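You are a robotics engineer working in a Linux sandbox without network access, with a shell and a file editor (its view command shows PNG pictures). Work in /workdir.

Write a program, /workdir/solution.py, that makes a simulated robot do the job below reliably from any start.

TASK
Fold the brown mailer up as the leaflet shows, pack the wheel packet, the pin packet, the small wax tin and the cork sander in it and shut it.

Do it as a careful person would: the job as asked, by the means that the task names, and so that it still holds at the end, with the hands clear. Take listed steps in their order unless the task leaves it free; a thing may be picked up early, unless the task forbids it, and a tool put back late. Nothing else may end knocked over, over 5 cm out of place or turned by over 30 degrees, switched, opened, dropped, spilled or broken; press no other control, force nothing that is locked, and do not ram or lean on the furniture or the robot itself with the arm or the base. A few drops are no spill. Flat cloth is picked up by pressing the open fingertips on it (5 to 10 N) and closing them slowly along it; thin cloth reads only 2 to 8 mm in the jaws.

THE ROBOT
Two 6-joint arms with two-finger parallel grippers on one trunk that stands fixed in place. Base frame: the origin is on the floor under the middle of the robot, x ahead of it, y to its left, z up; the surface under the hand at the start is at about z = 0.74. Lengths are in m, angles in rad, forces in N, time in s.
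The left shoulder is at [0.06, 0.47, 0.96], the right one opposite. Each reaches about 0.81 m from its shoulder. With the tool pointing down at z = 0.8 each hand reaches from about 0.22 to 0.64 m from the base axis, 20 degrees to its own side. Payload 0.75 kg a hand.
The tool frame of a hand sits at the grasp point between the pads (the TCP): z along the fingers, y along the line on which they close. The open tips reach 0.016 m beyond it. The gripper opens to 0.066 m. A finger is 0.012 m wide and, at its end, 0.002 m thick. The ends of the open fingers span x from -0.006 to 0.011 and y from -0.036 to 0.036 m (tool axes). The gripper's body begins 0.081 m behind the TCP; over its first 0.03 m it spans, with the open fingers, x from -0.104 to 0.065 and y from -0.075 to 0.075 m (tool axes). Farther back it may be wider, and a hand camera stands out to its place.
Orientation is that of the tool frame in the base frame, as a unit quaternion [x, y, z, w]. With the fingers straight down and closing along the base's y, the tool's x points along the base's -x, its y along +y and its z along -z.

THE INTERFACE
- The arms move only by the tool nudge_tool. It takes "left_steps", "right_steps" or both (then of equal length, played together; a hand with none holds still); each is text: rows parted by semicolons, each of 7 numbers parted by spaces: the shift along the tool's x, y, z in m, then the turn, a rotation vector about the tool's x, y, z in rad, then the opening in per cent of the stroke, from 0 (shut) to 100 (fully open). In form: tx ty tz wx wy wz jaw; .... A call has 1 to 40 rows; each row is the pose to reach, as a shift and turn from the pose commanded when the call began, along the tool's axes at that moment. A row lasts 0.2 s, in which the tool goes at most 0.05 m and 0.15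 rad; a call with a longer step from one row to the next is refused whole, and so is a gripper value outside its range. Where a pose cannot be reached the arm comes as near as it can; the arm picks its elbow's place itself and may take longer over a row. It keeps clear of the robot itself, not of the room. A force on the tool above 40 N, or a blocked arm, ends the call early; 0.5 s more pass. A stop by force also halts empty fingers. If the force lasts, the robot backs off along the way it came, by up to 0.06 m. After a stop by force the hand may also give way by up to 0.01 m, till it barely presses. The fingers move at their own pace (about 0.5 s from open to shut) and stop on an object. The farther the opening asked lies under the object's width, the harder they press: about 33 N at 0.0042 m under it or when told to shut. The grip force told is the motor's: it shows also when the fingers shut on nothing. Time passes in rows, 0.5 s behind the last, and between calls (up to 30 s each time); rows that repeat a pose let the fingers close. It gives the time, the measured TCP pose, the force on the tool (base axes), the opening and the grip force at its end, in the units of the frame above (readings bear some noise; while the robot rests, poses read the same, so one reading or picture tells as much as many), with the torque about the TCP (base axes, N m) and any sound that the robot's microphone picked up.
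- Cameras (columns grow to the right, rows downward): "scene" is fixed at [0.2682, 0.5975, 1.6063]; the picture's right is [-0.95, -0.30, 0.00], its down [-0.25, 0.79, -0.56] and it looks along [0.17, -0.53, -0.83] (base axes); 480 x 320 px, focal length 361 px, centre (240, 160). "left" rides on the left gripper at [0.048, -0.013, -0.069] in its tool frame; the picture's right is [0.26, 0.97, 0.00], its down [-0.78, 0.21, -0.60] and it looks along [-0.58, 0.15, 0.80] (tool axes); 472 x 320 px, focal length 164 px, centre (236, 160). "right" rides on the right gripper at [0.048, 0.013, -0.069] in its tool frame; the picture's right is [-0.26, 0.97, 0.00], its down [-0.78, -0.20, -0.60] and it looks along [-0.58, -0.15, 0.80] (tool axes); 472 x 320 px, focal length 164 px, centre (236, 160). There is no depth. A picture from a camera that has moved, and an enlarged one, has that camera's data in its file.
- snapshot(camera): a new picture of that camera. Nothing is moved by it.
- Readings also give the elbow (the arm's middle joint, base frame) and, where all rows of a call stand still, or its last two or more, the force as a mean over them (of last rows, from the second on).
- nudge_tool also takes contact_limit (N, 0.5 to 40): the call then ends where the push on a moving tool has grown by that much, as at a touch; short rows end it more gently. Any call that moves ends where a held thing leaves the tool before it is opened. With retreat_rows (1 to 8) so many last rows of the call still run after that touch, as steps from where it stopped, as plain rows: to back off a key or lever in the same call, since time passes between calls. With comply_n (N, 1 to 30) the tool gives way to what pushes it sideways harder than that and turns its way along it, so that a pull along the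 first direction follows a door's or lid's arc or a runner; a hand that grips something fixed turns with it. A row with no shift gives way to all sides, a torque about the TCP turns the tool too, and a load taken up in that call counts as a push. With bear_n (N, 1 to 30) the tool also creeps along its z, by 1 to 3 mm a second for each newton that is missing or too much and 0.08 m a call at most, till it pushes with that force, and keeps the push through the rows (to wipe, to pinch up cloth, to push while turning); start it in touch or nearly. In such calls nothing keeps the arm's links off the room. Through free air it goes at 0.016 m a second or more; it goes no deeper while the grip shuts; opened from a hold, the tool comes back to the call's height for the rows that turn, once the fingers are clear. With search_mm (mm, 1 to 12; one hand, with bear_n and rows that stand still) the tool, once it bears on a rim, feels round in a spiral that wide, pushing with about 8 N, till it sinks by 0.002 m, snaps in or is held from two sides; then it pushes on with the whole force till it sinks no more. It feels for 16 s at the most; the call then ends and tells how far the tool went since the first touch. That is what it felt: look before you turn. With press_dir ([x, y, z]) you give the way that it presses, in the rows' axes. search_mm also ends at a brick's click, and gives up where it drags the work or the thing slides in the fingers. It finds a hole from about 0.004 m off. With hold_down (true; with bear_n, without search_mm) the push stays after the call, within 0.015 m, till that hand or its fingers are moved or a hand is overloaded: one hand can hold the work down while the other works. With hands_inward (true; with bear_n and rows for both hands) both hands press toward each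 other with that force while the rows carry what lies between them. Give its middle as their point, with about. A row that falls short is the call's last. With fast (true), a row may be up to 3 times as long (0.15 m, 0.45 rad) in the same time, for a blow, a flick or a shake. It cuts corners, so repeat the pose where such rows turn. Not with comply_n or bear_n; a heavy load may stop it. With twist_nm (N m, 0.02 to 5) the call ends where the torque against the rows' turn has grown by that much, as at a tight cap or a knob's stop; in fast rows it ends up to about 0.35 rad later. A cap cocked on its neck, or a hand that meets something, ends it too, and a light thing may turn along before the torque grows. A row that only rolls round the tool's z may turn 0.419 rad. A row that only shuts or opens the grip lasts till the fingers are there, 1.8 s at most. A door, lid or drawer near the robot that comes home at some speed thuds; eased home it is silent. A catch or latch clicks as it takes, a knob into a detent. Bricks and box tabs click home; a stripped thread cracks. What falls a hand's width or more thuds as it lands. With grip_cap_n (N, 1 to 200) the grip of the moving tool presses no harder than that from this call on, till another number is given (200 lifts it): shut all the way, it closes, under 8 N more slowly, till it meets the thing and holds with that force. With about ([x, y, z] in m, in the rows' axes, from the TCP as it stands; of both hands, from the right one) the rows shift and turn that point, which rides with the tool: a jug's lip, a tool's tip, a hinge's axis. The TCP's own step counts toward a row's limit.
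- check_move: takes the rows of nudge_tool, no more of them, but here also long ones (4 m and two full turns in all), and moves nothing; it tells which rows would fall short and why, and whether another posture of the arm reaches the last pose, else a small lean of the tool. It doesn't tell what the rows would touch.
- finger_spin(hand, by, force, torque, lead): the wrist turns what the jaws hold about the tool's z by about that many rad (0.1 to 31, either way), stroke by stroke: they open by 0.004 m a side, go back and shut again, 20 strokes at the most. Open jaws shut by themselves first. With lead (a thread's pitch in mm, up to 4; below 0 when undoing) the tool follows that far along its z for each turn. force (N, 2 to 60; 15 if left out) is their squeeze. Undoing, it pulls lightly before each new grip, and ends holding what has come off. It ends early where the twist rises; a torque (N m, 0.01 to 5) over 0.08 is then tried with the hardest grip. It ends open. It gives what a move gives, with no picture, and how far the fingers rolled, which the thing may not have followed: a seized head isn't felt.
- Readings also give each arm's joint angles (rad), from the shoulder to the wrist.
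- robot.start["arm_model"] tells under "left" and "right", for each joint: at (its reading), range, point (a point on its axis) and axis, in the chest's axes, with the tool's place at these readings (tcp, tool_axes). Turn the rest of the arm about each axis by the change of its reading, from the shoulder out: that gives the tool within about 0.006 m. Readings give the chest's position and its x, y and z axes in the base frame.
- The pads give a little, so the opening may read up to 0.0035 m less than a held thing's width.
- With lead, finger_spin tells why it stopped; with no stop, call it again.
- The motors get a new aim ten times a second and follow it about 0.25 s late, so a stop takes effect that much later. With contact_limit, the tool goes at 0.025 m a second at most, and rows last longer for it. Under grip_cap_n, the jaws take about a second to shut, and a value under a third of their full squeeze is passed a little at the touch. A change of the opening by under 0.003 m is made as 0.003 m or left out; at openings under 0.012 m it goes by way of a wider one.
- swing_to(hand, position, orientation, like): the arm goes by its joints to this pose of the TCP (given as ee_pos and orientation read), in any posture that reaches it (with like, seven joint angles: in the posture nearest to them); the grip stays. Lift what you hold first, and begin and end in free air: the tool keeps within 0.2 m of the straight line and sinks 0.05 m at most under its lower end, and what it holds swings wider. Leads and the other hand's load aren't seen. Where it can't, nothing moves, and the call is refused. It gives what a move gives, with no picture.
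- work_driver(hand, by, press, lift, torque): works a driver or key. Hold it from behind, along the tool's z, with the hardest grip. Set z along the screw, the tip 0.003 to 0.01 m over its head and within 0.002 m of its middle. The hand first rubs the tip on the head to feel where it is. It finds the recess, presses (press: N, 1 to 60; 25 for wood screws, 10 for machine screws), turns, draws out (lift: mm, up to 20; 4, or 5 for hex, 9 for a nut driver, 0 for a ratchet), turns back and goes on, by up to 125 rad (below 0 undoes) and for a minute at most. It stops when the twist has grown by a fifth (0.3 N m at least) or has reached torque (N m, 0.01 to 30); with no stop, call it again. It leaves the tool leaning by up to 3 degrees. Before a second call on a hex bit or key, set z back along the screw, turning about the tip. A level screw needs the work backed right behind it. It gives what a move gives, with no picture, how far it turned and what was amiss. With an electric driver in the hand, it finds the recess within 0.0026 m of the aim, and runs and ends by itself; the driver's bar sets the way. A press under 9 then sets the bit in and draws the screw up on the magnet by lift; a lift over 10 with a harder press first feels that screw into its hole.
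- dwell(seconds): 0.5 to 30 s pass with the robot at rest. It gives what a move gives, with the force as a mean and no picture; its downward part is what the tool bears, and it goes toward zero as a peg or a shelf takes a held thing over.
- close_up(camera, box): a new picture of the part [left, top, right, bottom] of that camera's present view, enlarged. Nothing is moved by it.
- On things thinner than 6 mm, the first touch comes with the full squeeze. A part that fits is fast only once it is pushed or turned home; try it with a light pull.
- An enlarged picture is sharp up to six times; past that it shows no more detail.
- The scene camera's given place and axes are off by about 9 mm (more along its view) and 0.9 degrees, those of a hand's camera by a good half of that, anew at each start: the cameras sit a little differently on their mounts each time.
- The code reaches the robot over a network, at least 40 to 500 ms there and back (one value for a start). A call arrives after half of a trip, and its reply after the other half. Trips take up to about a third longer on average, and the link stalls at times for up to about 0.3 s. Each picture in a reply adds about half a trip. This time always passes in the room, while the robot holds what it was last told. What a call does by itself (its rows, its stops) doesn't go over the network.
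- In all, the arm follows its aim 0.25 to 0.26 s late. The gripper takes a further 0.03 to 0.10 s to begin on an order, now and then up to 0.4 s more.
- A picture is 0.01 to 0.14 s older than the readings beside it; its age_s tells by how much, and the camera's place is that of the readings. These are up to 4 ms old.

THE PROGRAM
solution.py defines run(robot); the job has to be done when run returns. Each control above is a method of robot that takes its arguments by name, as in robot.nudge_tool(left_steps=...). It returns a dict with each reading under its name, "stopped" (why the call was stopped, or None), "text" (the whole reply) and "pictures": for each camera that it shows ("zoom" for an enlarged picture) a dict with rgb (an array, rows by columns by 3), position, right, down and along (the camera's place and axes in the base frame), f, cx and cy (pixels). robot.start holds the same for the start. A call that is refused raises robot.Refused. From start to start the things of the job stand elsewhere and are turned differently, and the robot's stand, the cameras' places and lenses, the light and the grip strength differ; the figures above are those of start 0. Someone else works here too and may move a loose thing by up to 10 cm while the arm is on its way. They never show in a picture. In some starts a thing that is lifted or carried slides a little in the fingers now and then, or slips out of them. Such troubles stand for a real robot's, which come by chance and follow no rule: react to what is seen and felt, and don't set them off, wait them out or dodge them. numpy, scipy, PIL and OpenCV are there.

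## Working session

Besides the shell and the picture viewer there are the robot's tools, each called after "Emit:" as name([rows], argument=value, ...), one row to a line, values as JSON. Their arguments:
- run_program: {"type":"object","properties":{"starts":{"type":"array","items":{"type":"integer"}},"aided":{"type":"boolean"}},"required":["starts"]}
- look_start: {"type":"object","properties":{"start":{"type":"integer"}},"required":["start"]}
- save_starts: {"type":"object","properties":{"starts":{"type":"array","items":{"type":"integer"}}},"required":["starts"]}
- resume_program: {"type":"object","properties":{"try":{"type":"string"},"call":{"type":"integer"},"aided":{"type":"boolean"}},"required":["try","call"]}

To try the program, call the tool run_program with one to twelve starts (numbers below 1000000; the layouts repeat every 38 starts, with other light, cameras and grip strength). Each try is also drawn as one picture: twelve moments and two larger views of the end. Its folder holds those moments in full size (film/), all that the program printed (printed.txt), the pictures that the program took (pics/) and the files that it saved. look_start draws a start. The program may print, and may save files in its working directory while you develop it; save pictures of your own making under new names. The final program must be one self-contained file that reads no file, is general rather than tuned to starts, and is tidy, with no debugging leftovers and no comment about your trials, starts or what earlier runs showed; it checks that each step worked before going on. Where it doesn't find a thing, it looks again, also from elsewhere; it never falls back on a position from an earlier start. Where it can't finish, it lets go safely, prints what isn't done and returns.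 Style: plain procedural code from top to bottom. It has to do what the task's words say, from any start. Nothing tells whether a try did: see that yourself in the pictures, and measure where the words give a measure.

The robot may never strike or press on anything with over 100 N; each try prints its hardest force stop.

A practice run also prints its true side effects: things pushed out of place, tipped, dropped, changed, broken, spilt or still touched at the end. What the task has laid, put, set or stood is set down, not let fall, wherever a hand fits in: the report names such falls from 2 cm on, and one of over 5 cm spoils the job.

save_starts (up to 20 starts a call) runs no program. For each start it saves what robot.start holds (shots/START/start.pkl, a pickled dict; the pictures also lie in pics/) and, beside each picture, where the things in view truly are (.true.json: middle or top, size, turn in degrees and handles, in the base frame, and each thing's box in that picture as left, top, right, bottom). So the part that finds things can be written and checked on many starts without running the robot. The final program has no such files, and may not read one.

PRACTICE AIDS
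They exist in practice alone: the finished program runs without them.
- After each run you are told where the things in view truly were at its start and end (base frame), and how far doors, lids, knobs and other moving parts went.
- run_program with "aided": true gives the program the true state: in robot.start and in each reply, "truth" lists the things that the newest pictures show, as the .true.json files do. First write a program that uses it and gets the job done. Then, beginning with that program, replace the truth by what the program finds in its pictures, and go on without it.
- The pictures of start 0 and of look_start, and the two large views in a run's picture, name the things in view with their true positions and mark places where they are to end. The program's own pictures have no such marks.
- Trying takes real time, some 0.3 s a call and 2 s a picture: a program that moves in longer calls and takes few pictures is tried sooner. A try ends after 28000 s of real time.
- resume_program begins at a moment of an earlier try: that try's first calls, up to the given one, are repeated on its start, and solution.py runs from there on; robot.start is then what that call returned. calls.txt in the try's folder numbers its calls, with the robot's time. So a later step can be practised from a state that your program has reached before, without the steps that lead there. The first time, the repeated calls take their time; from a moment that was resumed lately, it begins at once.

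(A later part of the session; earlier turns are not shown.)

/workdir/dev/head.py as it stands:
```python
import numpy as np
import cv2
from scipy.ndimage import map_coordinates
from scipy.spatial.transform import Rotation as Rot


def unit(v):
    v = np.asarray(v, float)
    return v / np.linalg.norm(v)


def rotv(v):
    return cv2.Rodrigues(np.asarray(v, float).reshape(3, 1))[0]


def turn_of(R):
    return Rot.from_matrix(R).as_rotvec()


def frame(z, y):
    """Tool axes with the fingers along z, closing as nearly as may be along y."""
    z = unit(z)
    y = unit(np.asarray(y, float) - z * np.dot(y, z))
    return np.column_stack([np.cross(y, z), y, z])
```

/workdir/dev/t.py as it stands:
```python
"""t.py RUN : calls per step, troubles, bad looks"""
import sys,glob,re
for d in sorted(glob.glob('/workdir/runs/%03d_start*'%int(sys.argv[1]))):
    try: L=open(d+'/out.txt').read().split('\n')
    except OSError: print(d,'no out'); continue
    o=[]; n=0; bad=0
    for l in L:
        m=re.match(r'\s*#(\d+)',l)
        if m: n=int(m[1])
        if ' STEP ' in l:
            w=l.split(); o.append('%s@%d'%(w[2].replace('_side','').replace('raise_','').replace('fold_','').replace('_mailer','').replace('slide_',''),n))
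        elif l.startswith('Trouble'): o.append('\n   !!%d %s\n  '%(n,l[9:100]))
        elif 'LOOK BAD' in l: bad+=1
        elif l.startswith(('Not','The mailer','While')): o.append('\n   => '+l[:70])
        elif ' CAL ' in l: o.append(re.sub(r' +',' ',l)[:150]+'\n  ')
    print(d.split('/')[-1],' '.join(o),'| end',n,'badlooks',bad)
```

Emit:
run_program(starts=[14,37,33,29,24,21,30,35,20,23], aided=true)

```text
start 14: the program ran to its end; ended at 1340 s after 662 calls; force stops 5, the hardest at 47 N; side effects: none; picture: runs/081_start14/film.png
truly, at the start (base frame, m): brown mailer middle [0.351, 0.218, 0.741], turned -63.0 degrees; wheel packet middle [0.473, -0.106, 0.765], turned -6.0 degrees; brown mailer inside top [0.355, 0.22, 0.743], turned -63.0 degrees; pin packet middle [0.471, -0.178, 0.765], turned 7.0 degrees; small wax tin middle [0.379, -0.106, 0.765], turned -90.0 degrees; cork sander middle [0.379, -0.178, 0.765], turned -12.0 degrees; goods board middle [0.425, -0.14, 0.748], turned -90.0 degrees; brown mailer back wall middle [0.427, 0.257, 0.741], turned to -0.0 degrees (shut 90.0, open 0.0); brown mailer front wall middle [0.275, 0.18, 0.741], turned to 0.0 degrees (shut 90.0, open 0.0); brown mailer right outer wall middle [0.406, 0.109, 0.741], turned to -0.0 degrees (shut 90.0, open 0.0); brown mailer right back ear middle [0.478, 0.154, 0.741], turned to 0.0 degrees (shut 90.0, open 0.0); brown mailer right front ear middle [0.328, 0.078, 0.741], turned to -0.0 degrees (shut 90.0, open 0.0); brown mailer left outer wall middle [0.296, 0.328, 0.741], turned to -0.0 degrees (shut 90.0, open 0.0); brown mailer right wall top middle [0.421, 0.08, 0.741], turned to 0.0 degrees (shut 90.0, open 0.0); brown mailer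 left back ear middle [0.374, 0.359, 0.741], turned to 0.0 degrees (shut 90.0, open 0.0); brown mailer left front ear middle [0.224, 0.283, 0.741], turned to -0.0 degrees (shut 90.0, open 0.0)
truly, at the end (base frame, m): brown mailer middle [0.381, 0.323, 0.742], turned -116.0 degrees; wheel packet middle [0.473, -0.106, 0.765], turned -6.0 degrees; brown mailer inside top [0.385, 0.321, 0.744], turned -116.0 degrees; pin packet middle [0.471, -0.178, 0.765], turned 7.0 degrees; small wax tin middle [0.379, -0.106, 0.765], turned -90.0 degrees; cork sander middle [0.379, -0.178, 0.765], turned -12.0 degrees; brown mailer left inner wall middle [0.43, 0.422, 0.811], turned to 68.7 degrees (shut 90.0, open 0.0); brown mailer left wall top middle [0.439, 0.44, 0.79], turned to 21.0 degrees (shut 90.0, open 0.0); brown mailer left lid wing middle [0.481, 0.39, 0.855], turned to -0.0 degrees (shut 90.0, open 0.0); brown mailer left front ear middle [0.393, 0.419, 0.769], turned to 87.4 degrees (shut 90.0, open 0.0); brown mailer left outer wall middle [0.43, 0.423, 0.764], turned to 51.4 degrees (shut 90.0, open 0.0); goods board middle [0.425, -0.14, 0.748], turned -90.0 degrees; brown mailer tuck flap middle [0.438, 0.297, 0.936], turned to 0.0 degrees (shut 90.0, open 0.0); brown mailer left back ear middle [0.451, 0.391, 0.77], turned to 85.2 degrees (shut 90.0, open 0.0); brown mailer front wall middle [0.331, 0.348, 0.771], turned to 90.9 degrees (shut 90.0, open 0.0); brown mailer lid middle [0.436, 0.297, 0.855], turned to -0.0 degrees (shut 90.0, open 0.0)
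truly, parts that move: brown mailer back wall turns from 90 (shut) to 0 (open) degrees: -0 at the start, -0.1 to 154.6 on the way, 88.1 at the end; brown mailer front wall turns from 90 (shut) to 0 (open) degrees: 0 at the start, -0.4 to 157 on the way, 90.9 at the end; brown mailer right outer wall turns from 90 (shut) to 0 (open) degrees: -0 at the start, -24.7 to 4 on the way, -2.5 at the end; brown mailer right back ear turns from 90 (shut) to 0 (open) degrees: 0 at the start, -23.5 to 0.5 on the way, -21.7 at the end; brown mailer right front ear turns from 90 (shut) to 0 (open) degrees: -0 at the start, -59.7 to 0.6 on the way, -28.6 at the end; brown mailer left outer wall turns from 90 (shut) to 0 (open) degrees: -0 at the start, -0.3 to 90.4 on the way, 51.4 at the end; brown mailer right wall top turns from 90 (shut) to 0 (open) degrees: 0 at the start, -0.5 to 7.1 on the way, 1 at the end; brown mailer left back ear turns from 90 (shut) to 0 (open) degrees: 0 at the start, -53.8 to 141.8 on the way, 85.2 at the end
Trouble: stopped in row 8 (left hand): the force on the tool passed its limit at 40 N (the readings are from after the stop); the commanded pose is now the measured one
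Trouble: stopped in row 5 (left hand): the force on the tool passed its limit at 40 N (the readings are from after the stop); the commanded pose is now the measured one
Trouble: stopped in row 15 (left hand): the force on the tool passed its limit at 45 N (the readings are from after the stop); the commanded pose is now the measured one
Trouble: stopped in row 5 (left hand): the force on the tool passed its limit at 47 N (the readings are from after the stop); the commanded pose is now the measured one
Trouble: stopped in row 15 (left hand): the force on the tool passed its limit at 46 N (the readings are from after the stop); the commanded pose is now the measured one
Not done: roll the left inner wall over; turn the mailer round; fold the right ears in; raise the right outer wall; roll the right inner wall over; make room beside the mailer; pack the small wax tin; pack the pin packet; pack the wheel packet; pack the cork sander; bring the mailer back; fold the right wing; turn the mailer back; fold the left wing; fold the flap; shut the lid

start 37: the program ran to its end; ended at 2970 s after 1488 calls; force stops 0; side effects: none; picture: runs/081_start37/film.png
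truly, at the start (base frame, m): brown mailer middle [0.373, 0.141, 0.741], turned -51.0 degrees; wheel packet middle [0.473, -0.156, 0.765], turned -6.0 degrees; brown mailer inside top [0.376, 0.143, 0.743], turned -51.0 degrees; pin packet middle [0.471, -0.228, 0.765], turned 7.0 degrees; small wax tin middle [0.379, -0.156, 0.765], turned -90.0 degrees; cork sander middle [0.379, -0.228, 0.765], turned -12.0 degrees; brown mailer front wall middle [0.307, 0.088, 0.741], turned to 0.0 degrees (shut 90.0, open 0.0); brown mailer right front ear middle [0.379, -0.002, 0.741], turned to -0.0 degrees (shut 90.0, open 0.0); brown mailer left front ear middle [0.236, 0.178, 0.741], turned to -0.0 degrees (shut 90.0, open 0.0); brown mailer right outer wall middle [0.45, 0.045, 0.741], turned to -0.0 degrees (shut 90.0, open 0.0); brown mailer left outer wall middle [0.297, 0.236, 0.741], turned to -0.0 degrees (shut 90.0, open 0.0); brown mailer back wall middle [0.44, 0.194, 0.741], turned to -0.0 degrees (shut 90.0, open 0.0); brown mailer right wall top middle [0.47, 0.02, 0.741], turned to 0.0 degrees (shut 90.0, open 0.0); brown mailer left wall top middle [0.276, 0.262, 0.741], turned to 0.0 degrees (shut 90.0, open 0.0); brown mailer right back ear middle [0.511, 0.104, 0.741], turned to 0.0 degrees (shut 90.0, open 0.0); brown mailer left back ear middle [0.367, 0.283, 0.741], turned to 0.0 degrees (shut 90.0, open 0.0)
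truly, at the end (base frame, m): goods board middle [0.425, -0.19, 0.748], turned -90.0 degrees; brown mailer left wall top middle [0.402, 0.319, 0.799], turned to 92.8 degrees (shut 90.0, open 0.0); brown mailer left outer wall middle [0.401, 0.322, 0.771], turned to 89.5 degrees (shut 90.0, open 0.0); brown mailer left inner wall middle [0.402, 0.315, 0.771], turned to 86.5 degrees (shut 90.0, open 0.0); brown mailer lid middle [0.413, 0.229, 0.797], turned to 91.5 degrees (shut 90.0, open 0.0); brown mailer front wall middle [0.356, 0.223, 0.77], turned to 89.3 degrees (shut 90.0, open 0.0); brown mailer back wall middle [0.468, 0.236, 0.771], turned to 90.9 degrees (shut 90.0, open 0.0)
truly, parts that move: brown mailer front wall turns from 90 (shut) to 0 (open) degrees: 0 at the start, 0 to 156 on the way, 89.3 at the end; brown mailer right front ear turns from 90 (shut) to 0 (open) degrees: -0 at the start, -28.1 to 116.1 on the way, 89.5 at the end; brown mailer left front ear turns from 90 (shut) to 0 (open) degrees: -0 at the start, -55.3 to 148.9 on the way, 89.5 at the end; brown mailer right outer wall turns from 90 (shut) to 0 (open) degrees: -0 at the start, -2.8 to 90.4 on the way, 89.5 at the end; brown mailer left outer wall turns from 90 (shut) to 0 (open) degrees: -0 at the start, -0 to 90.4 on the way, 89.5 at the end; brown mailer back wall turns from 90 (shut) to 0 (open) degrees: -0 at the start, -0.1 to 154.4 on the way, 90.9 at the end; brown mailer right wall top turns from 90 (shut) to 0 (open) degrees: 0 at the start, -0.5 to 99.3 on the way, 94.5 at the end; brown mailer left wall top turns from 90 (shut) to 0 (open) degrees: 0 at the start, 0 to 97.9 on the way, 92.8 at the end
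Trouble: the blank would not slide into place
Trouble: the blank would not slide into place
The mailer is folded, packed and shut.

start 33: the program ran to its end; ended at 2276 s after 1099 calls; force stops 0; side effects: none; picture: runs/081_start33/film.png
truly, at the start (base frame, m): brown mailer middle [0.457, 0.193, 0.741], turned -58.0 degrees; wheel packet middle [0.468, -0.158, 0.765], turned 66.0 degrees; brown mailer inside top [0.461, 0.195, 0.743], turned -58.0 degrees; pin packet middle [0.536, -0.182, 0.765], turned 79.0 degrees; small wax tin middle [0.439, -0.247, 0.765], turned -18.0 degrees; cork sander middle [0.507, -0.27, 0.765], turned 60.0 degrees; goods board middle [0.485, -0.214, 0.748], turned -18.0 degrees; brown mailer front wall middle [0.385, 0.148, 0.741], turned to 0.0 degrees (shut 90.0, open 0.0); brown mailer right front ear middle [0.446, 0.051, 0.741], turned to -0.0 degrees (shut 90.0, open 0.0); brown mailer left front ear middle [0.325, 0.246, 0.741], turned to -0.0 degrees (shut 90.0, open 0.0); brown mailer right outer wall middle [0.521, 0.088, 0.741], turned to -0.0 degrees (shut 90.0, open 0.0); brown mailer left outer wall middle [0.393, 0.297, 0.741], turned to -0.0 degrees (shut 90.0, open 0.0); brown mailer right wall top middle [0.538, 0.061, 0.741], turned to 0.0 degrees (shut 90.0, open 0.0); brown mailer left wall top middle [0.376, 0.325, 0.741], turned to 0.0 degrees (shut 90.0, open 0.0); brown mailer right inner wall middle [0.555, 0.034, 0.741], turned to 0.0 degrees (shut 90.0, open 0.0); brown mailer back wall middle [0.53, 0.237, 0.741], turned to -0.0 degrees (shut 90.0, open 0.0)
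truly, at the end (base frame, m): goods board middle [0.485, -0.214, 0.748], turned -18.0 degrees; brown mailer left wall top middle [0.398, 0.318, 0.799], turned to 93.0 degrees (shut 90.0, open 0.0); brown mailer left outer wall middle [0.398, 0.321, 0.771], turned to 89.5 degrees (shut 90.0, open 0.0); brown mailer left lid wing middle [0.4, 0.309, 0.776], turned to 90.9 degrees (shut 90.0, open 0.0); brown mailer lid middle [0.41, 0.228, 0.797], turned to 91.3 degrees (shut 90.0, open 0.0); brown mailer front wall middle [0.353, 0.221, 0.77], turned to 89.4 degrees (shut 90.0, open 0.0); brown mailer back wall middle [0.465, 0.236, 0.771], turned to 91.1 degrees (shut 90.0, open 0.0)
truly, parts that move: brown mailer front wall turns from 90 (shut) to 0 (open) degrees: 0 at the start, -0.1 to 157.5 on the way, 89.4 at the end; brown mailer right front ear turns from 90 (shut) to 0 (open) degrees: -0 at the start, -31.3 to 113.8 on the way, 89.5 at the end; brown mailer left front ear turns from 90 (shut) to 0 (open) degrees: -0 at the start, -60 to 146.5 on the way, 89.5 at the end; brown mailer right outer wall turns from 90 (shut) to 0 (open) degrees: -0 at the start, -3.3 to 90.4 on the way, 89.6 at the end; brown mailer left outer wall turns from 90 (shut) to 0 (open) degrees: -0 at the start, -0.7 to 90.4 on the way, 89.5 at the end; brown mailer right wall top turns from 90 (shut) to 0 (open) degrees: 0 at the start, -0.5 to 99.2 on the way, 94.5 at the end; brown mailer left wall top turns from 90 (shut) to 0 (open) degrees: 0 at the start, -0.2 to 98.4 on the way, 93 at the end; brown mailer right inner wall turns from 90 (shut) to 0 (open) degrees: 0 at the start, 0 to 109.5 on the way, 84.8 at the end
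The mailer is folded, packed and shut.

start 29: the program ran to its end; ended at 2807 s after 1540 calls; force stops 0; side effects: none; picture: runs/081_start29/film.png
truly, at the start (base frame, m): brown mailer middle [0.399, 0.175, 0.741], turned -62.0 degrees; wheel packet middle [0.333, -0.196, 0.765], turned -180.0 degrees; brown mailer inside top [0.403, 0.177, 0.743], turned -62.0 degrees; pin packet middle [0.327, -0.125, 0.765], turned -167.0 degrees; small wax tin middle [0.426, -0.186, 0.765], turned 96.0 degrees; cork sander middle [0.418, -0.114, 0.765], turned 174.0 degrees; brown mailer front wall middle [0.324, 0.135, 0.741], turned to 0.0 degrees (shut 90.0, open 0.0); brown mailer left front ear middle [0.271, 0.237, 0.741], turned to -0.0 degrees (shut 90.0, open 0.0); brown mailer right front ear middle [0.379, 0.034, 0.741], turned to -0.0 degrees (shut 90.0, open 0.0); goods board middle [0.377, -0.157, 0.748], turned 96.0 degrees; brown mailer left outer wall middle [0.341, 0.283, 0.741], turned to -0.0 degrees (shut 90.0, open 0.0); brown mailer right outer wall middle [0.457, 0.067, 0.741], turned to -0.0 degrees (shut 90.0, open 0.0); brown mailer back wall middle [0.475, 0.216, 0.741], turned to -0.0 degrees (shut 90.0, open 0.0); brown mailer left wall top middle [0.326, 0.312, 0.741], turned to 0.0 degrees (shut 90.0, open 0.0); brown mailer right wall top middle [0.472, 0.039, 0.741], turned to 0.0 degrees (shut 90.0, open 0.0); brown mailer left inner wall middle [0.311, 0.34, 0.741], turned to 0.0 degrees (shut 90.0, open 0.0)
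truly, at the end (base frame, m): goods board middle [0.377, -0.157, 0.748], turned 96.0 degrees; brown mailer left wall top middle [0.401, 0.315, 0.799], turned to 92.8 degrees (shut 90.0, open 0.0); brown mailer left outer wall middle [0.401, 0.319, 0.771], turned to 89.5 degrees (shut 90.0, open 0.0); brown mailer left lid wing middle [0.403, 0.307, 0.776], turned to 89.9 degrees (shut 90.0, open 0.0); brown mailer lid middle [0.41, 0.226, 0.797], turned to 91.4 degrees (shut 90.0, open 0.0); brown mailer front wall middle [0.352, 0.221, 0.77], turned to 89.3 degrees (shut 90.0, open 0.0); brown mailer back wall middle [0.465, 0.23, 0.771], turned to 91.0 degrees (shut 90.0, open 0.0)
truly, parts that move: brown mailer front wall turns from 90 (shut) to 0 (open) degrees: 0 at the start, -0.1 to 156 on the way, 89.3 at the end; brown mailer left front ear turns from 90 (shut) to 0 (open) degrees: -0 at the start, -56.1 to 147.9 on the way, 89.5 at the end; brown mailer right front ear turns from 90 (shut) to 0 (open) degrees: -0 at the start, -27.6 to 112.4 on the way, 89.5 at the end; brown mailer left outer wall turns from 90 (shut) to 0 (open) degrees: -0 at the start, -0.2 to 90.5 on the way, 89.5 at the end; brown mailer right outer wall turns from 90 (shut) to 0 (open) degrees: -0 at the start, -2.8 to 90.4 on the way, 89.6 at the end; brown mailer back wall turns from 90 (shut) to 0 (open) degrees: -0 at the start, -0.2 to 154.5 on the way, 91 at the end; brown mailer left wall top turns from 90 (shut) to 0 (open) degrees: 0 at the start, -0.2 to 95.1 on the way, 92.8 at the end; brown mailer right wall top turns from 90 (shut) to 0 (open) degrees: 0 at the start, -0.4 to 98.5 on the way, 94.7 at the end
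Trouble: the cork sander was not found
Trouble: the cork sander was not found
Trouble: the cork sander was not found
Trouble: the cork sander was not found
The mailer is folded, packed and shut.

start 24: the program ran to its end; ended at 2526 s after 1139 calls; force stops 0; side effects: none; picture: runs/081_start24/film.png
truly, at the start (base frame, m): brown mailer middle [0.345, 0.179, 0.741], turned -66.0 degrees; wheel packet middle [0.423, -0.156, 0.765], turned -6.0 degrees; brown mailer inside top [0.349, 0.18, 0.743], turned -66.0 degrees; pin packet middle [0.421, -0.228, 0.765], turned 7.0 degrees; small wax tin middle [0.329, -0.156, 0.765], turned -90.0 degrees; cork sander middle [0.329, -0.228, 0.765], turned -12.0 degrees; brown mailer front wall middle [0.267, 0.144, 0.741], turned to 0.0 degrees (shut 90.0, open 0.0); goods board middle [0.375, -0.19, 0.748], turned -90.0 degrees; brown mailer right front ear middle [0.315, 0.039, 0.741], turned to -0.0 degrees (shut 90.0, open 0.0); brown mailer right outer wall middle [0.395, 0.066, 0.741], turned to -0.0 degrees (shut 90.0, open 0.0); brown mailer right wall top middle [0.408, 0.037, 0.741], turned to 0.0 degrees (shut 90.0, open 0.0); brown mailer back wall middle [0.423, 0.213, 0.741], turned to -0.0 degrees (shut 90.0, open 0.0); brown mailer right back ear middle [0.469, 0.108, 0.741], turned to 0.0 degrees (shut 90.0, open 0.0); brown mailer left front ear middle [0.222, 0.249, 0.741], turned to -0.0 degrees (shut 90.0, open 0.0); brown mailer right inner wall middle [0.421, 0.008, 0.741], turned to 0.0 degrees (shut 90.0, open 0.0); brown mailer left outer wall middle [0.296, 0.291, 0.741], turned to -0.0 degrees (shut 90.0, open 0.0)
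truly, at the end (base frame, m): goods board middle [0.375, -0.19, 0.748], turned -90.0 degrees; brown mailer left wall top middle [0.403, 0.321, 0.799], turned to 92.8 degrees (shut 90.0, open 0.0); brown mailer left outer wall middle [0.402, 0.324, 0.771], turned to 89.5 degrees (shut 90.0, open 0.0); brown mailer left inner wall middle [0.403, 0.317, 0.771], turned to 86.5 degrees (shut 90.0, open 0.0); brown mailer left lid wing middle [0.404, 0.313, 0.776], turned to 89.9 degrees (shut 90.0, open 0.0); brown mailer lid middle [0.409, 0.231, 0.797], turned to 91.5 degrees (shut 90.0, open 0.0); brown mailer front wall middle [0.352, 0.227, 0.77], turned to 89.3 degrees (shut 90.0, open 0.0); brown mailer back wall middle [0.464, 0.234, 0.771], turned to 90.9 degrees (shut 90.0, open 0.0)
truly, parts that move: brown mailer front wall turns from 90 (shut) to 0 (open) degrees: 0 at the start, -0.1 to 156.8 on the way, 89.3 at the end; brown mailer right front ear turns from 90 (shut) to 0 (open) degrees: -0 at the start, -30.2 to 111.1 on the way, 89.5 at the end; brown mailer right outer wall turns from 90 (shut) to 0 (open) degrees: -0 at the start, -4 to 90.5 on the way, 89.5 at the end; brown mailer right wall top turns from 90 (shut) to 0 (open) degrees: 0 at the start, -0.4 to 99.3 on the way, 93.5 at the end; brown mailer back wall turns from 90 (shut) to 0 (open) degrees: -0 at the start, -0.1 to 154.5 on the way, 90.9 at the end; brown mailer right back ear turns from 90 (shut) to 0 (open) degrees: 0 at the start, -24.8 to 152.1 on the way, 89.5 at the end; brown mailer left front ear turns from 90 (shut) to 0 (open) degrees: -0 at the start, -57.6 to 149.2 on the way, 89.5 at the end; brown mailer right inner wall turns from 90 (shut) to 0 (open) degrees: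 0 at the start, -0.1 to 112.2 on the way, 85.8 at the end
The mailer is folded, packed and shut.

start 21: the program ran to its end; ended at 2129 s after 1124 calls; force stops 0; side effects: none; picture: runs/081_start21/film.png
truly, at the start (base frame, m): brown mailer middle [0.399, 0.163, 0.741], turned -70.0 degrees; wheel packet middle [0.419, -0.241, 0.765], turned -84.0 degrees; brown mailer inside top [0.403, 0.165, 0.743], turned -70.0 degrees; pin packet middle [0.349, -0.254, 0.765], turned -71.0 degrees; small wax tin middle [0.4, -0.149, 0.765], turned -168.0 degrees; cork sander middle [0.33, -0.164, 0.765], turned -90.0 degrees; brown mailer front wall middle [0.319, 0.135, 0.741], turned to 0.0 degrees (shut 90.0, open 0.0); goods board middle [0.376, -0.201, 0.748], turned -168.0 degrees; brown mailer right front ear middle [0.359, 0.027, 0.741], turned to -0.0 degrees (shut 90.0, open 0.0); brown mailer right outer wall middle [0.441, 0.048, 0.741], turned to -0.0 degrees (shut 90.0, open 0.0); brown mailer left front ear middle [0.281, 0.243, 0.741], turned to -0.0 degrees (shut 90.0, open 0.0); brown mailer right wall top middle [0.452, 0.018, 0.741], turned to 0.0 degrees (shut 90.0, open 0.0); brown mailer back wall middle [0.48, 0.193, 0.741], turned to -0.0 degrees (shut 90.0, open 0.0); brown mailer left outer wall middle [0.358, 0.279, 0.741], turned to -0.0 degrees (shut 90.0, open 0.0); brown mailer right inner wall middle [0.462, -0.012, 0.741], turned to 0.0 degrees (shut 90.0, open 0.0); brown mailer right back ear middle [0.517, 0.084, 0.741], turned to 0.0 degrees (shut 90.0, open 0.0)
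truly, at the end (base frame, m): goods board middle [0.376, -0.201, 0.748], turned -168.0 degrees; brown mailer left wall top middle [0.394, 0.324, 0.799], turned to 92.9 degrees (shut 90.0, open 0.0); brown mailer left outer wall middle [0.393, 0.327, 0.771], turned to 89.5 degrees (shut 90.0, open 0.0); brown mailer left inner wall middle [0.394, 0.32, 0.771], turned to 86.4 degrees (shut 90.0, open 0.0); brown mailer lid middle [0.405, 0.234, 0.797], turned to 91.3 degrees (shut 90.0, open 0.0); brown mailer front wall middle [0.348, 0.228, 0.77], turned to 89.3 degrees (shut 90.0, open 0.0); brown mailer back wall middle [0.46, 0.241, 0.771], turned to 91.1 degrees (shut 90.0, open 0.0)
truly, parts that move: brown mailer front wall turns from 90 (shut) to 0 (open) degrees: 0 at the start, 0 to 156.3 on the way, 89.3 at the end; brown mailer right front ear turns from 90 (shut) to 0 (open) degrees: -0 at the start, -28.6 to 120.8 on the way, 89.5 at the end; brown mailer right outer wall turns from 90 (shut) to 0 (open) degrees: -0 at the start, -3.3 to 90.4 on the way, 89.5 at the end; brown mailer left front ear turns from 90 (shut) to 0 (open) degrees: -0 at the start, -57.3 to 148.5 on the way, 89.5 at the end; brown mailer right wall top turns from 90 (shut) to 0 (open) degrees: 0 at the start, -0.5 to 98.4 on the way, 94.1 at the end; brown mailer back wall turns from 90 (shut) to 0 (open) degrees: -0 at the start, -0.4 to 154.2 on the way, 91.1 at the end; brown mailer left outer wall turns from 90 (shut) to 0 (open) degrees: -0 at the start, -0.1 to 90.4 on the way, 89.5 at the end; brown mailer right inner wall turns from 90 (shut) to 0 (open) degrees: 0 at the start, 0 to 112.4 on the way, 85.2 at the end
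The mailer is folded, packed and shut.

start 30: the program ran to its end; ended at 2518 s after 1105 calls; force stops 0; side effects: none; picture: runs/081_start30/film.png
truly, at the start (base frame, m): brown mailer middle [0.387, 0.138, 0.741], turned -68.0 degrees; wheel packet middle [0.365, -0.191, 0.765], turned 88.0 degrees; brown mailer inside top [0.39, 0.139, 0.743], turned -68.0 degrees; pin packet middle [0.437, -0.188, 0.765], turned 101.0 degrees; small wax tin middle [0.371, -0.284, 0.765], turned 4.0 degrees; cork sander middle [0.443, -0.28, 0.765], turned 82.0 degrees; brown mailer front wall middle [0.308, 0.105, 0.741], turned to 0.0 degrees (shut 90.0, open 0.0); goods board middle [0.402, -0.236, 0.748], turned 4.0 degrees; brown mailer right front ear middle [0.352, 0.0, 0.741], turned to -0.0 degrees (shut 90.0, open 0.0); brown mailer left front ear middle [0.265, 0.212, 0.741], turned to -0.0 degrees (shut 90.0, open 0.0); brown mailer right outer wall middle [0.433, 0.024, 0.741], turned to -0.0 degrees (shut 90.0, open 0.0); brown mailer right wall top middle [0.446, -0.005, 0.741], turned to 0.0 degrees (shut 90.0, open 0.0); brown mailer left outer wall middle [0.34, 0.251, 0.741], turned to -0.0 degrees (shut 90.0, open 0.0); brown mailer right inner wall middle [0.458, -0.035, 0.741], turned to 0.0 degrees (shut 90.0, open 0.0); brown mailer back wall middle [0.466, 0.17, 0.741], turned to -0.0 degrees (shut 90.0, open 0.0); brown mailer left wall top middle [0.328, 0.281, 0.741], turned to 0.0 degrees (shut 90.0, open 0.0)
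truly, at the end (base frame, m): goods board middle [0.402, -0.236, 0.748], turned 4.0 degrees; brown mailer left wall top middle [0.406, 0.318, 0.799], turned to 92.8 degrees (shut 90.0, open 0.0); brown mailer left outer wall middle [0.405, 0.321, 0.771], turned to 89.5 degrees (shut 90.0, open 0.0); brown mailer left lid wing middle [0.407, 0.31, 0.776], turned to 90.0 degrees (shut 90.0, open 0.0); brown mailer lid middle [0.41, 0.228, 0.797], turned to 91.5 degrees (shut 90.0, open 0.0); brown mailer front wall middle [0.353, 0.225, 0.77], turned to 89.3 degrees (shut 90.0, open 0.0); brown mailer back wall middle [0.465, 0.23, 0.771], turned to 90.9 degrees (shut 90.0, open 0.0)
truly, parts that move: brown mailer front wall turns from 90 (shut) to 0 (open) degrees: 0 at the start, -0.8 to 156.3 on the way, 89.3 at the end; brown mailer right front ear turns from 90 (shut) to 0 (open) degrees: -0 at the start, -29.9 to 114.3 on the way, 89.5 at the end; brown mailer left front ear turns from 90 (shut) to 0 (open) degrees: -0 at the start, -56.9 to 149.3 on the way, 89.5 at the end; brown mailer right outer wall turns from 90 (shut) to 0 (open) degrees: -0 at the start, -3.5 to 90.4 on the way, 89.6 at the end; brown mailer right wall top turns from 90 (shut) to 0 (open) degrees: 0 at the start, -0.4 to 99.2 on the way, 94.5 at the end; brown mailer left outer wall turns from 90 (shut) to 0 (open) degrees: -0 at the start, -0 to 90.4 on the way, 89.5 at the end; brown mailer right inner wall turns from 90 (shut) to 0 (open) degrees: 0 at the start, -0.1 to 110.7 on the way, 84.8 at the end; brown mailer back wall turns from 90 (shut) to 0 (open) degrees: -0 at the start, -0.3 to 155.2 on the way, 90.9 at the end
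The mailer is folded, packed and shut.

start 35: the program ran to its end; ended at 2391 s after 1199 calls; force stops 0; side effects: none; picture: runs/081_start35/film.png
truly, at the start (base frame, m): brown mailer middle [0.402, 0.257, 0.741], turned -61.0 degrees; wheel packet middle [0.442, -0.12, 0.765], turned -116.0 degrees; brown mailer inside top [0.405, 0.259, 0.743], turned -61.0 degrees; pin packet middle [0.375, -0.093, 0.765], turned -103.0 degrees; small wax tin middle [0.474, -0.031, 0.765], turned 160.0 degrees; cork sander middle [0.407, -0.006, 0.765], turned -122.0 degrees; goods board middle [0.426, -0.063, 0.748], turned 160.0 degrees; brown mailer front wall middle [0.328, 0.215, 0.741], turned to 0.0 degrees (shut 90.0, open 0.0); brown mailer right front ear middle [0.385, 0.115, 0.741], turned to -0.0 degrees (shut 90.0, open 0.0); brown mailer left front ear middle [0.272, 0.316, 0.741], turned to -0.0 degrees (shut 90.0, open 0.0); brown mailer right inner wall middle [0.493, 0.094, 0.741], turned to 0.0 degrees (shut 90.0, open 0.0); brown mailer right outer wall middle [0.462, 0.15, 0.741], turned to -0.0 degrees (shut 90.0, open 0.0); brown mailer left outer wall middle [0.342, 0.364, 0.741], turned to -0.0 degrees (shut 90.0, open 0.0); brown mailer back wall middle [0.476, 0.299, 0.741], turned to -0.0 degrees (shut 90.0, open 0.0); brown mailer right wall top middle [0.478, 0.122, 0.741], turned to 0.0 degrees (shut 90.0, open 0.0); brown mailer left wall top middle [0.326, 0.392, 0.741], turned to 0.0 degrees (shut 90.0, open 0.0)
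truly, at the end (base frame, m): brown mailer left wall top middle [0.409, 0.319, 0.799], turned to 92.6 degrees (shut 90.0, open 0.0); brown mailer left inner wall middle [0.409, 0.315, 0.771], turned to 86.7 degrees (shut 90.0, open 0.0); goods board middle [0.426, -0.063, 0.748], turned 160.0 degrees; brown mailer lid middle [0.416, 0.229, 0.797], turned to 91.5 degrees (shut 90.0, open 0.0); brown mailer front wall middle [0.359, 0.225, 0.77], turned to 89.3 degrees (shut 90.0, open 0.0); brown mailer tuck flap middle [0.362, 0.225, 0.769], turned to 88.1 degrees (shut 90.0, open 0.0); brown mailer back wall middle [0.471, 0.233, 0.771], turned to 91.0 degrees (shut 90.0, open 0.0)
truly, parts that move: brown mailer front wall turns from 90 (shut) to 0 (open) degrees: 0 at the start, -0.3 to 156.4 on the way, 89.3 at the end; brown mailer right front ear turns from 90 (shut) to 0 (open) degrees: -0 at the start, -57.9 to 109.8 on the way, 89.5 at the end; brown mailer left front ear turns from 90 (shut) to 0 (open) degrees: -0 at the start, -56.9 to 145.7 on the way, 89.5 at the end; brown mailer right inner wall turns from 90 (shut) to 0 (open) degrees: 0 at the start, -0.3 to 110.2 on the way, 84.9 at the end; brown mailer right outer wall turns from 90 (shut) to 0 (open) degrees: -0 at the start, -2.6 to 90.4 on the way, 89.5 at the end; brown mailer left outer wall turns from 90 (shut) to 0 (open) degrees: -0 at the start, -0.3 to 90.5 on the way, 89.5 at the end; brown mailer back wall turns from 90 (shut) to 0 (open) degrees: -0 at the start, -0.3 to 154.3 on the way, 91 at the end; brown mailer right wall top turns from 90 (shut) to 0 (open) degrees: 0 at the start, -0.7 to 98.8 on the way, 94.4 at the end
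The mailer is folded, packed and shut.

start 20: the program ran to its end; ended at 2715 s after 1221 calls; force stops 0; side effects: none; picture: runs/081_start20/film.png
truly, at the start (base frame, m): brown mailer middle [0.307, 0.186, 0.741], turned -121.0 degrees; wheel packet middle [0.339, -0.192, 0.765], turned 122.0 degrees; brown mailer inside top [0.31, 0.184, 0.743], turned -121.0 degrees; pin packet middle [0.397, -0.149, 0.765], turned 135.0 degrees; small wax tin middle [0.397, -0.266, 0.765], turned 38.0 degrees; cork sander middle [0.453, -0.222, 0.765], turned 116.0 degrees; goods board middle [0.395, -0.209, 0.748], turned 38.0 degrees; brown mailer back wall middle [0.38, 0.142, 0.741], turned to -0.0 degrees (shut 90.0, open 0.0); brown mailer right back ear middle [0.321, 0.044, 0.741], turned to 0.0 degrees (shut 90.0, open 0.0); brown mailer right outer wall middle [0.244, 0.08, 0.741], turned to -0.0 degrees (shut 90.0, open 0.0); brown mailer right wall top middle [0.228, 0.052, 0.741], turned to 0.0 degrees (shut 90.0, open 0.0); brown mailer front wall middle [0.233, 0.229, 0.741], turned to 0.0 degrees (shut 90.0, open 0.0); brown mailer lid middle [0.453, 0.1, 0.741], turned to -0.0 degrees (shut 90.0, open 0.0); brown mailer right lid wing middle [0.401, 0.01, 0.741], turned to 0.0 degrees (shut 90.0, open 0.0); brown mailer left back ear middle [0.438, 0.242, 0.741], turned to 0.0 degrees (shut 90.0, open 0.0); brown mailer right inner wall middle [0.212, 0.025, 0.741], turned to 0.0 degrees (shut 90.0, open 0.0)
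truly, at the end (base frame, m): goods board middle [0.395, -0.209, 0.748], turned 38.0 degrees; brown mailer left wall top middle [0.404, 0.316, 0.799], turned to 92.2 degrees (shut 90.0, open 0.0); brown mailer left inner wall middle [0.404, 0.312, 0.771], turned to 87.1 degrees (shut 90.0, open 0.0); brown mailer lid middle [0.412, 0.226, 0.797], turned to 91.5 degrees (shut 90.0, open 0.0); brown mailer front wall middle [0.355, 0.221, 0.77], turned to 89.3 degrees (shut 90.0, open 0.0); brown mailer tuck flap middle [0.358, 0.221, 0.769], turned to 88.1 degrees (shut 90.0, open 0.0); brown mailer back wall middle [0.467, 0.231, 0.771], turned to 90.9 degrees (shut 90.0, open 0.0)
truly, parts that move: brown mailer back wall turns from 90 (shut) to 0 (open) degrees: -0 at the start, -0 to 154.8 on the way, 90.9 at the end; brown mailer right back ear turns from 90 (shut) to 0 (open) degrees: 0 at the start, -25.4 to 153.8 on the way, 89.5 at the end; brown mailer right outer wall turns from 90 (shut) to 0 (open) degrees: -0 at the start, -2.5 to 90.4 on the way, 89.6 at the end; brown mailer right wall top turns from 90 (shut) to 0 (open) degrees: 0 at the start, -0.4 to 99 on the way, 94.7 at the end; brown mailer front wall turns from 90 (shut) to 0 (open) degrees: 0 at the start, 0 to 157.1 on the way, 89.3 at the end; brown mailer lid turns from 90 (shut) to 0 (open) degrees: -0 at the start, -11.2 to 91.5 on the way, 91.5 at the end; brown mailer right lid wing turns from 90 (shut) to 0 (open) degrees: 0 at the start, 0 to 155.4 on the way, 91.1 at the end; brown mailer left back ear turns from 90 (shut) to 0 (open) degrees: 0 at the start, -54.8 to 146.4 on the way, 89.5 at the end
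Trouble: the fingers missed the card
Trouble: the fingers missed the card
The mailer is folded, packed and shut.

start 23: the program ran to its end; ended at 2273 s after 1264 calls; force stops 0; side effects: none; picture: runs/081_start23/film.png
truly, at the start (base frame, m): brown mailer middle [0.276, 0.128, 0.741], turned -97.0 degrees; wheel packet middle [0.372, -0.165, 0.765], turned -5.0 degrees; brown mailer inside top [0.28, 0.127, 0.743], turned -97.0 degrees; pin packet middle [0.371, -0.237, 0.765], turned 8.0 degrees; small wax tin middle [0.278, -0.167, 0.765], turned -89.0 degrees; cork sander middle [0.279, -0.239, 0.765], turned -11.0 degrees; brown mailer right back ear middle [0.345, 0.003, 0.741], turned to 0.0 degrees (shut 90.0, open 0.0); brown mailer back wall middle [0.361, 0.117, 0.741], turned to -0.0 degrees (shut 90.0, open 0.0); brown mailer right lid wing middle [0.432, 0.004, 0.741], turned to 0.0 degrees (shut 90.0, open 0.0); brown mailer right outer wall middle [0.26, 0.006, 0.741], turned to -0.0 degrees (shut 90.0, open 0.0); brown mailer lid middle [0.444, 0.106, 0.741], turned to -0.0 degrees (shut 90.0, open 0.0); brown mailer right wall top middle [0.256, -0.026, 0.741], turned to 0.0 degrees (shut 90.0, open 0.0); brown mailer right inner wall middle [0.252, -0.057, 0.741], turned to 0.0 degrees (shut 90.0, open 0.0); brown mailer tuck flap middle [0.523, 0.096, 0.741], turned to -0.0 degrees (shut 90.0, open 0.0); brown mailer right front ear middle [0.178, 0.025, 0.741], turned to -0.0 degrees (shut 90.0, open 0.0); brown mailer left back ear middle [0.374, 0.231, 0.741], turned to 0.0 degrees (shut 90.0, open 0.0)
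truly, at the end (base frame, m): goods board middle [0.325, -0.2, 0.748], turned -89.0 degrees; brown mailer left wall top middle [0.415, 0.316, 0.799], turned to 92.3 degrees (shut 90.0, open 0.0); brown mailer left outer wall middle [0.415, 0.32, 0.771], turned to 89.5 degrees (shut 90.0, open 0.0); brown mailer left lid wing middle [0.416, 0.308, 0.776], turned to 90.4 degrees (shut 90.0, open 0.0); brown mailer lid middle [0.425, 0.227, 0.797], turned to 91.5 degrees (shut 90.0, open 0.0); brown mailer front wall middle [0.368, 0.221, 0.77], turned to 89.3 degrees (shut 90.0, open 0.0); brown mailer back wall middle [0.48, 0.233, 0.771], turned to 90.9 degrees (shut 90.0, open 0.0)
truly, parts that move: brown mailer right back ear turns from 90 (shut) to 0 (open) degrees: 0 at the start, -23.2 to 159 on the way, 89.5 at the end; brown mailer back wall turns from 90 (shut) to 0 (open) degrees: -0 at the start, -0.5 to 154.2 on the way, 90.9 at the end; brown mailer right lid wing turns from 90 (shut) to 0 (open) degrees: 0 at the start, 0 to 156.3 on the way, 89.5 at the end; brown mailer right outer wall turns from 90 (shut) to 0 (open) degrees: -0 at the start, -13.7 to 90.4 on the way, 89.6 at the end; brown mailer lid turns from 90 (shut) to 0 (open) degrees: -0 at the start, -10.9 to 91.5 on the way, 91.5 at the end; brown mailer right wall top turns from 90 (shut) to 0 (open) degrees: 0 at the start, -0.5 to 98.6 on the way, 94.7 at the end; brown mailer right inner wall turns from 90 (shut) to 0 (open) degrees: 0 at the start, 0 to 110.3 on the way, 84.6 at the end; brown mailer tuck flap turns from 90 (shut) to 0 (open) degrees: -0 at the start, -1.5 to 115.5 on the way, 88.1 at the end
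The mailer is folded, packed and shut.
```

```bash
cd /workdir; python3 dev/t.py 81 | cut -c1-420 | grep -v "^runs.*CAL" | sed -E 's/ +/ /g' | cut -c1-330; for d in runs/081_start*; do s=${d##*start}; echo "== $s: $(awk '/STEP raise_wall back/{exit} /CAL|LOOK ok/{print}' $d/out.txt | sed -E 's/.*(CAL|\)) (0\.[0-9]+ 0\.[0-9]+ -?[0-9.]+).*/\2/' | head -7 | tr '\n' '|')"; done
```

```text
081_start14 #60 CAL 0.355 0.215 -63.7 | box -4 -2 -0 y1 t0 [ 1. 0.2 -0.2 -0.8 -1.6 3. ] [-0.5 0. 0.3 -0.3 0.1 0.7]
 blank@60 wall@93 wall@192 ears@322 start@365 finish@393 
 !!433 stopped in row 8 (left hand): the force on the tool passed its limit at 40 N (the readings 
 
 !!483 stopped in row 5 (left hand): the force on the tool passed its limit at 40 N (the readings 
 
 !!536 stopped in row 15 (left hand): the force on the tool passed its limit at 45 N (the readings
 
 !!593 stopped in row 5 (left hand): the force on the tool passed its limit at 47 N (the readings 
 
 !!652 stopped in row 15 (left hand): the force on the tool passed its limit at 46 N (the readings
 
 => Not done: roll the left inner wall over; turn the mailer round; fold t | end 659 badlooks 4
081_start20 #59 CAL 0.307 0.183 -121.3 | box -3 -2 -0 y0 t0 [ 0.3 -0.3 0.3 1.4 -1.4 -0. ] [-2.2 -0. 0.1 3. 2.6 3.8]
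 blank@59 wall@92 wall@195 
 !!331 the fingers missed the card
 
 !!347 the fingers missed the card
 ears@388 start@426 finish@454 move@524 ears@549 start@590 finish@617 move@681 pack@705 pack@792 pack@863 pack@933 move@1003 wing@1024 move@1073 wing@1099 crease_flap@1149 shut_lid@1185 
 => The mailer is folded, packed and shut. | end 1218 badlooks 3
081_start21 #59 CAL 0.407 0.155 -71.1 | box -10 -5 -0 y1 t0 [-0.2 0.4 -0.6 3.3 -2.5 0.4] [-1.3 -0.1 0.5 -0.1 0.8 -0.1]
 blank@59 wall@94 wall@196 ears@300 start@342 finish@369 move@443 ears@468 start@511 finish@539 move@602 pack@626 pack@695 pack@766 pack@836 move@906 wing@927 move@975 wing@1001 crease_flap@1048 shut_lid@1085 
 => The mailer is folded, packed and shut. | end 1120 badlooks 2
081_start23 #59 CAL 0.269 0.129 -97.4 | box -0 7 -0 y0 t0 [-0.1 -0.3 0.6 -0.2 1. -0.4] [-0.5 -0.4 0.8 1.8 0.6 -0.1]
 blank@59 wall@94 wall@227 ears@327 start@370 finish@399 move@467 ears@493 start@531 finish@558 move@625 pack@649 pack@835 pack@907 pack@978 move@1049 wing@1070 move@1117 wing@1144 crease_flap@1189 shut_lid@1226 
 => The mailer is folded, packed and shut. | end 1261 badlooks 1
081_start24 #60 CAL 0.351 0.176 -66.5 | box -5 -4 -0 y1 t0 [-0.7 0.2 -0.3 2.9 -1.4 -0.5] [-2.3 0.1 -0.2 4.3 1.1 -0.4]
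 blank@60 wall@94 wall@231 ears@333 start@372 finish@400 move@472 ears@497 start@536 finish@563 move@626 pack@650 pack@719 pack@789 pack@860 move@931 wing@952 move@999 wing@1025 crease_flap@1071 shut_lid@1105 
 => The mailer is folded, packed and shut. | end 1136 badlooks 1
081_start29 #60 CAL 0.400 0.172 -62.1 | box -3 0 -0 y0 t0 [-0.3 -0.2 0.2 2. -0.9 0.7] [-0.4 0. 0.2 0. 0.6 0.3]
 blank@60 wall@126 wall@228 ears@327 start@363 finish@390 move@460 ears@485 start@520 finish@547 move@610 pack@634 pack@703 pack@773 pack@842 
 !!955 the cork sander was not found
 
 !!1046 the cork sander was not found
 
 !!1137 the cork sander was not found
 
 !!1218 the cork sander was not found
 move@1335 wing@1356 move@1402 wing@1428 crease_flap@1473 shut_lid@1508 
 => The mailer is folded, packed and shut. | end 1537 badlooks 5
081_start30 #58 CAL 0.388 0.135 -67.6 | box -3 1 -0 y-0 t0 [-1.2 -0.2 0.1 3.7 -0.4 2.8] [ 0.7 0.6 -0.6 -2.2 0.6 1.6]
 blank@58 wall@91 wall@198 ears@296 start@334 finish@362 move@422 ears@447 start@483 finish@511 move@572 pack@596 pack@665 pack@736 pack@830 move@901 wing@923 move@970 wing@996 crease_flap@1039 shut_lid@1073 
 => The mailer is folded, packed and shut. | end 1102 badlooks 1
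081_start33 #60 CAL 0.462 0.194 -58.6 | box -2 -4 -0 y1 t0 [ 0.2 0.1 0. -0.9 -1.4 -1. ] [ 0.1 0.2 -0.5 -0.2 0. -0.9]
 blank@60 wall@94 wall@194 ears@298 start@333 finish@361 move@431 ears@456 start@496 finish@524 move@586 pack@610 pack@679 pack@749 pack@820 move@890 wing@911 move@956 wing@982 crease_flap@1028 shut_lid@1065 
 => The mailer is folded, packed and shut. | end 1096 badlooks 0
081_start35 #60 CAL 0.401 0.260 -60.5 | box 3 -1 -0 y-0 t0 [ 0.8 -0.2 0.5 -3.6 -0.2 3. ] [ 0.8 -0.1 0. -1.3 -0.9 2.8]
 blank@60 wall@132 wall@240 ears@402 start@435 finish@463 move@534 ears@559 start@600 finish@627 move@692 pack@716 pack@785 pack@857 pack@926 move@995 wing@1016 move@1060 wing@1086 crease_flap@1129 shut_lid@1164 
 => The mailer is folded, packed and shut. | end 1196 badlooks 2
081_start37 #60 CAL 0.377 0.138 -51.8 | box -5 -1 -0 y1 t0 [ 0.3 0.3 -0.3 0.5 -1.3 0.2] [ 0.6 0.4 -0.2 -3.3 0.2 -1.1]
 blank@60 
 !!186 the blank would not slide into place
 
 !!325 the blank would not slide into place
 wall@441 wall@543 ears@674 start@712 finish@740 move@814 ears@839 start@881 finish@908 move@968 pack@992 pack@1061 pack@1131 pack@1202 move@1273 wing@1294 move@1342 wing@1368 crease_flap@1414 shut_lid@1449 
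 => The mailer is folded, packed and shut. | end 1484 badlooks 2
== 14: 0.355 0.215 -63.7|0.343 0.320 -60.6|0.345 0.315 -75.1|
== 20: 0.307 0.183 -121.3|0.332 0.313 -117.3|0.297 0.327 -93.2|
== 21: 0.407 0.155 -71.1|0.363 0.299 -79.3|0.381 0.324 -84.5|
== 23: 0.269 0.129 -97.4|0.333 0.294 -87.6|0.325 0.322 -84.1|
== 24: 0.351 0.176 -66.5|0.346 0.310 -60.8|0.339 0.314 -76.9|
== 29: 0.400 0.172 -62.1|0.390 0.317 -58.2|0.397 0.312 -73.0|0.397 0.313 -74.8|0.381 0.328 -82.9|
== 30: 0.388 0.135 -67.6|0.338 0.281 -78.8|0.356 0.312 -78.3|
== 33: 0.462 0.194 -58.6|0.390 0.305 -63.9|0.406 0.317 -78.6|
== 35: 0.401 0.260 -60.5|0.392 0.315 -57.1|0.399 0.310 -73.4|0.399 0.309 -74.0|0.387 0.330 -81.9|
== 37: 0.377 0.138 -51.8|0.370 0.303 -48.5|0.379 0.304 -70.1|0.379 0.305 -71.1|0.380 0.306 -71.5|0.380 0.306 -72.1|0.378 0.307 -73.5|
```

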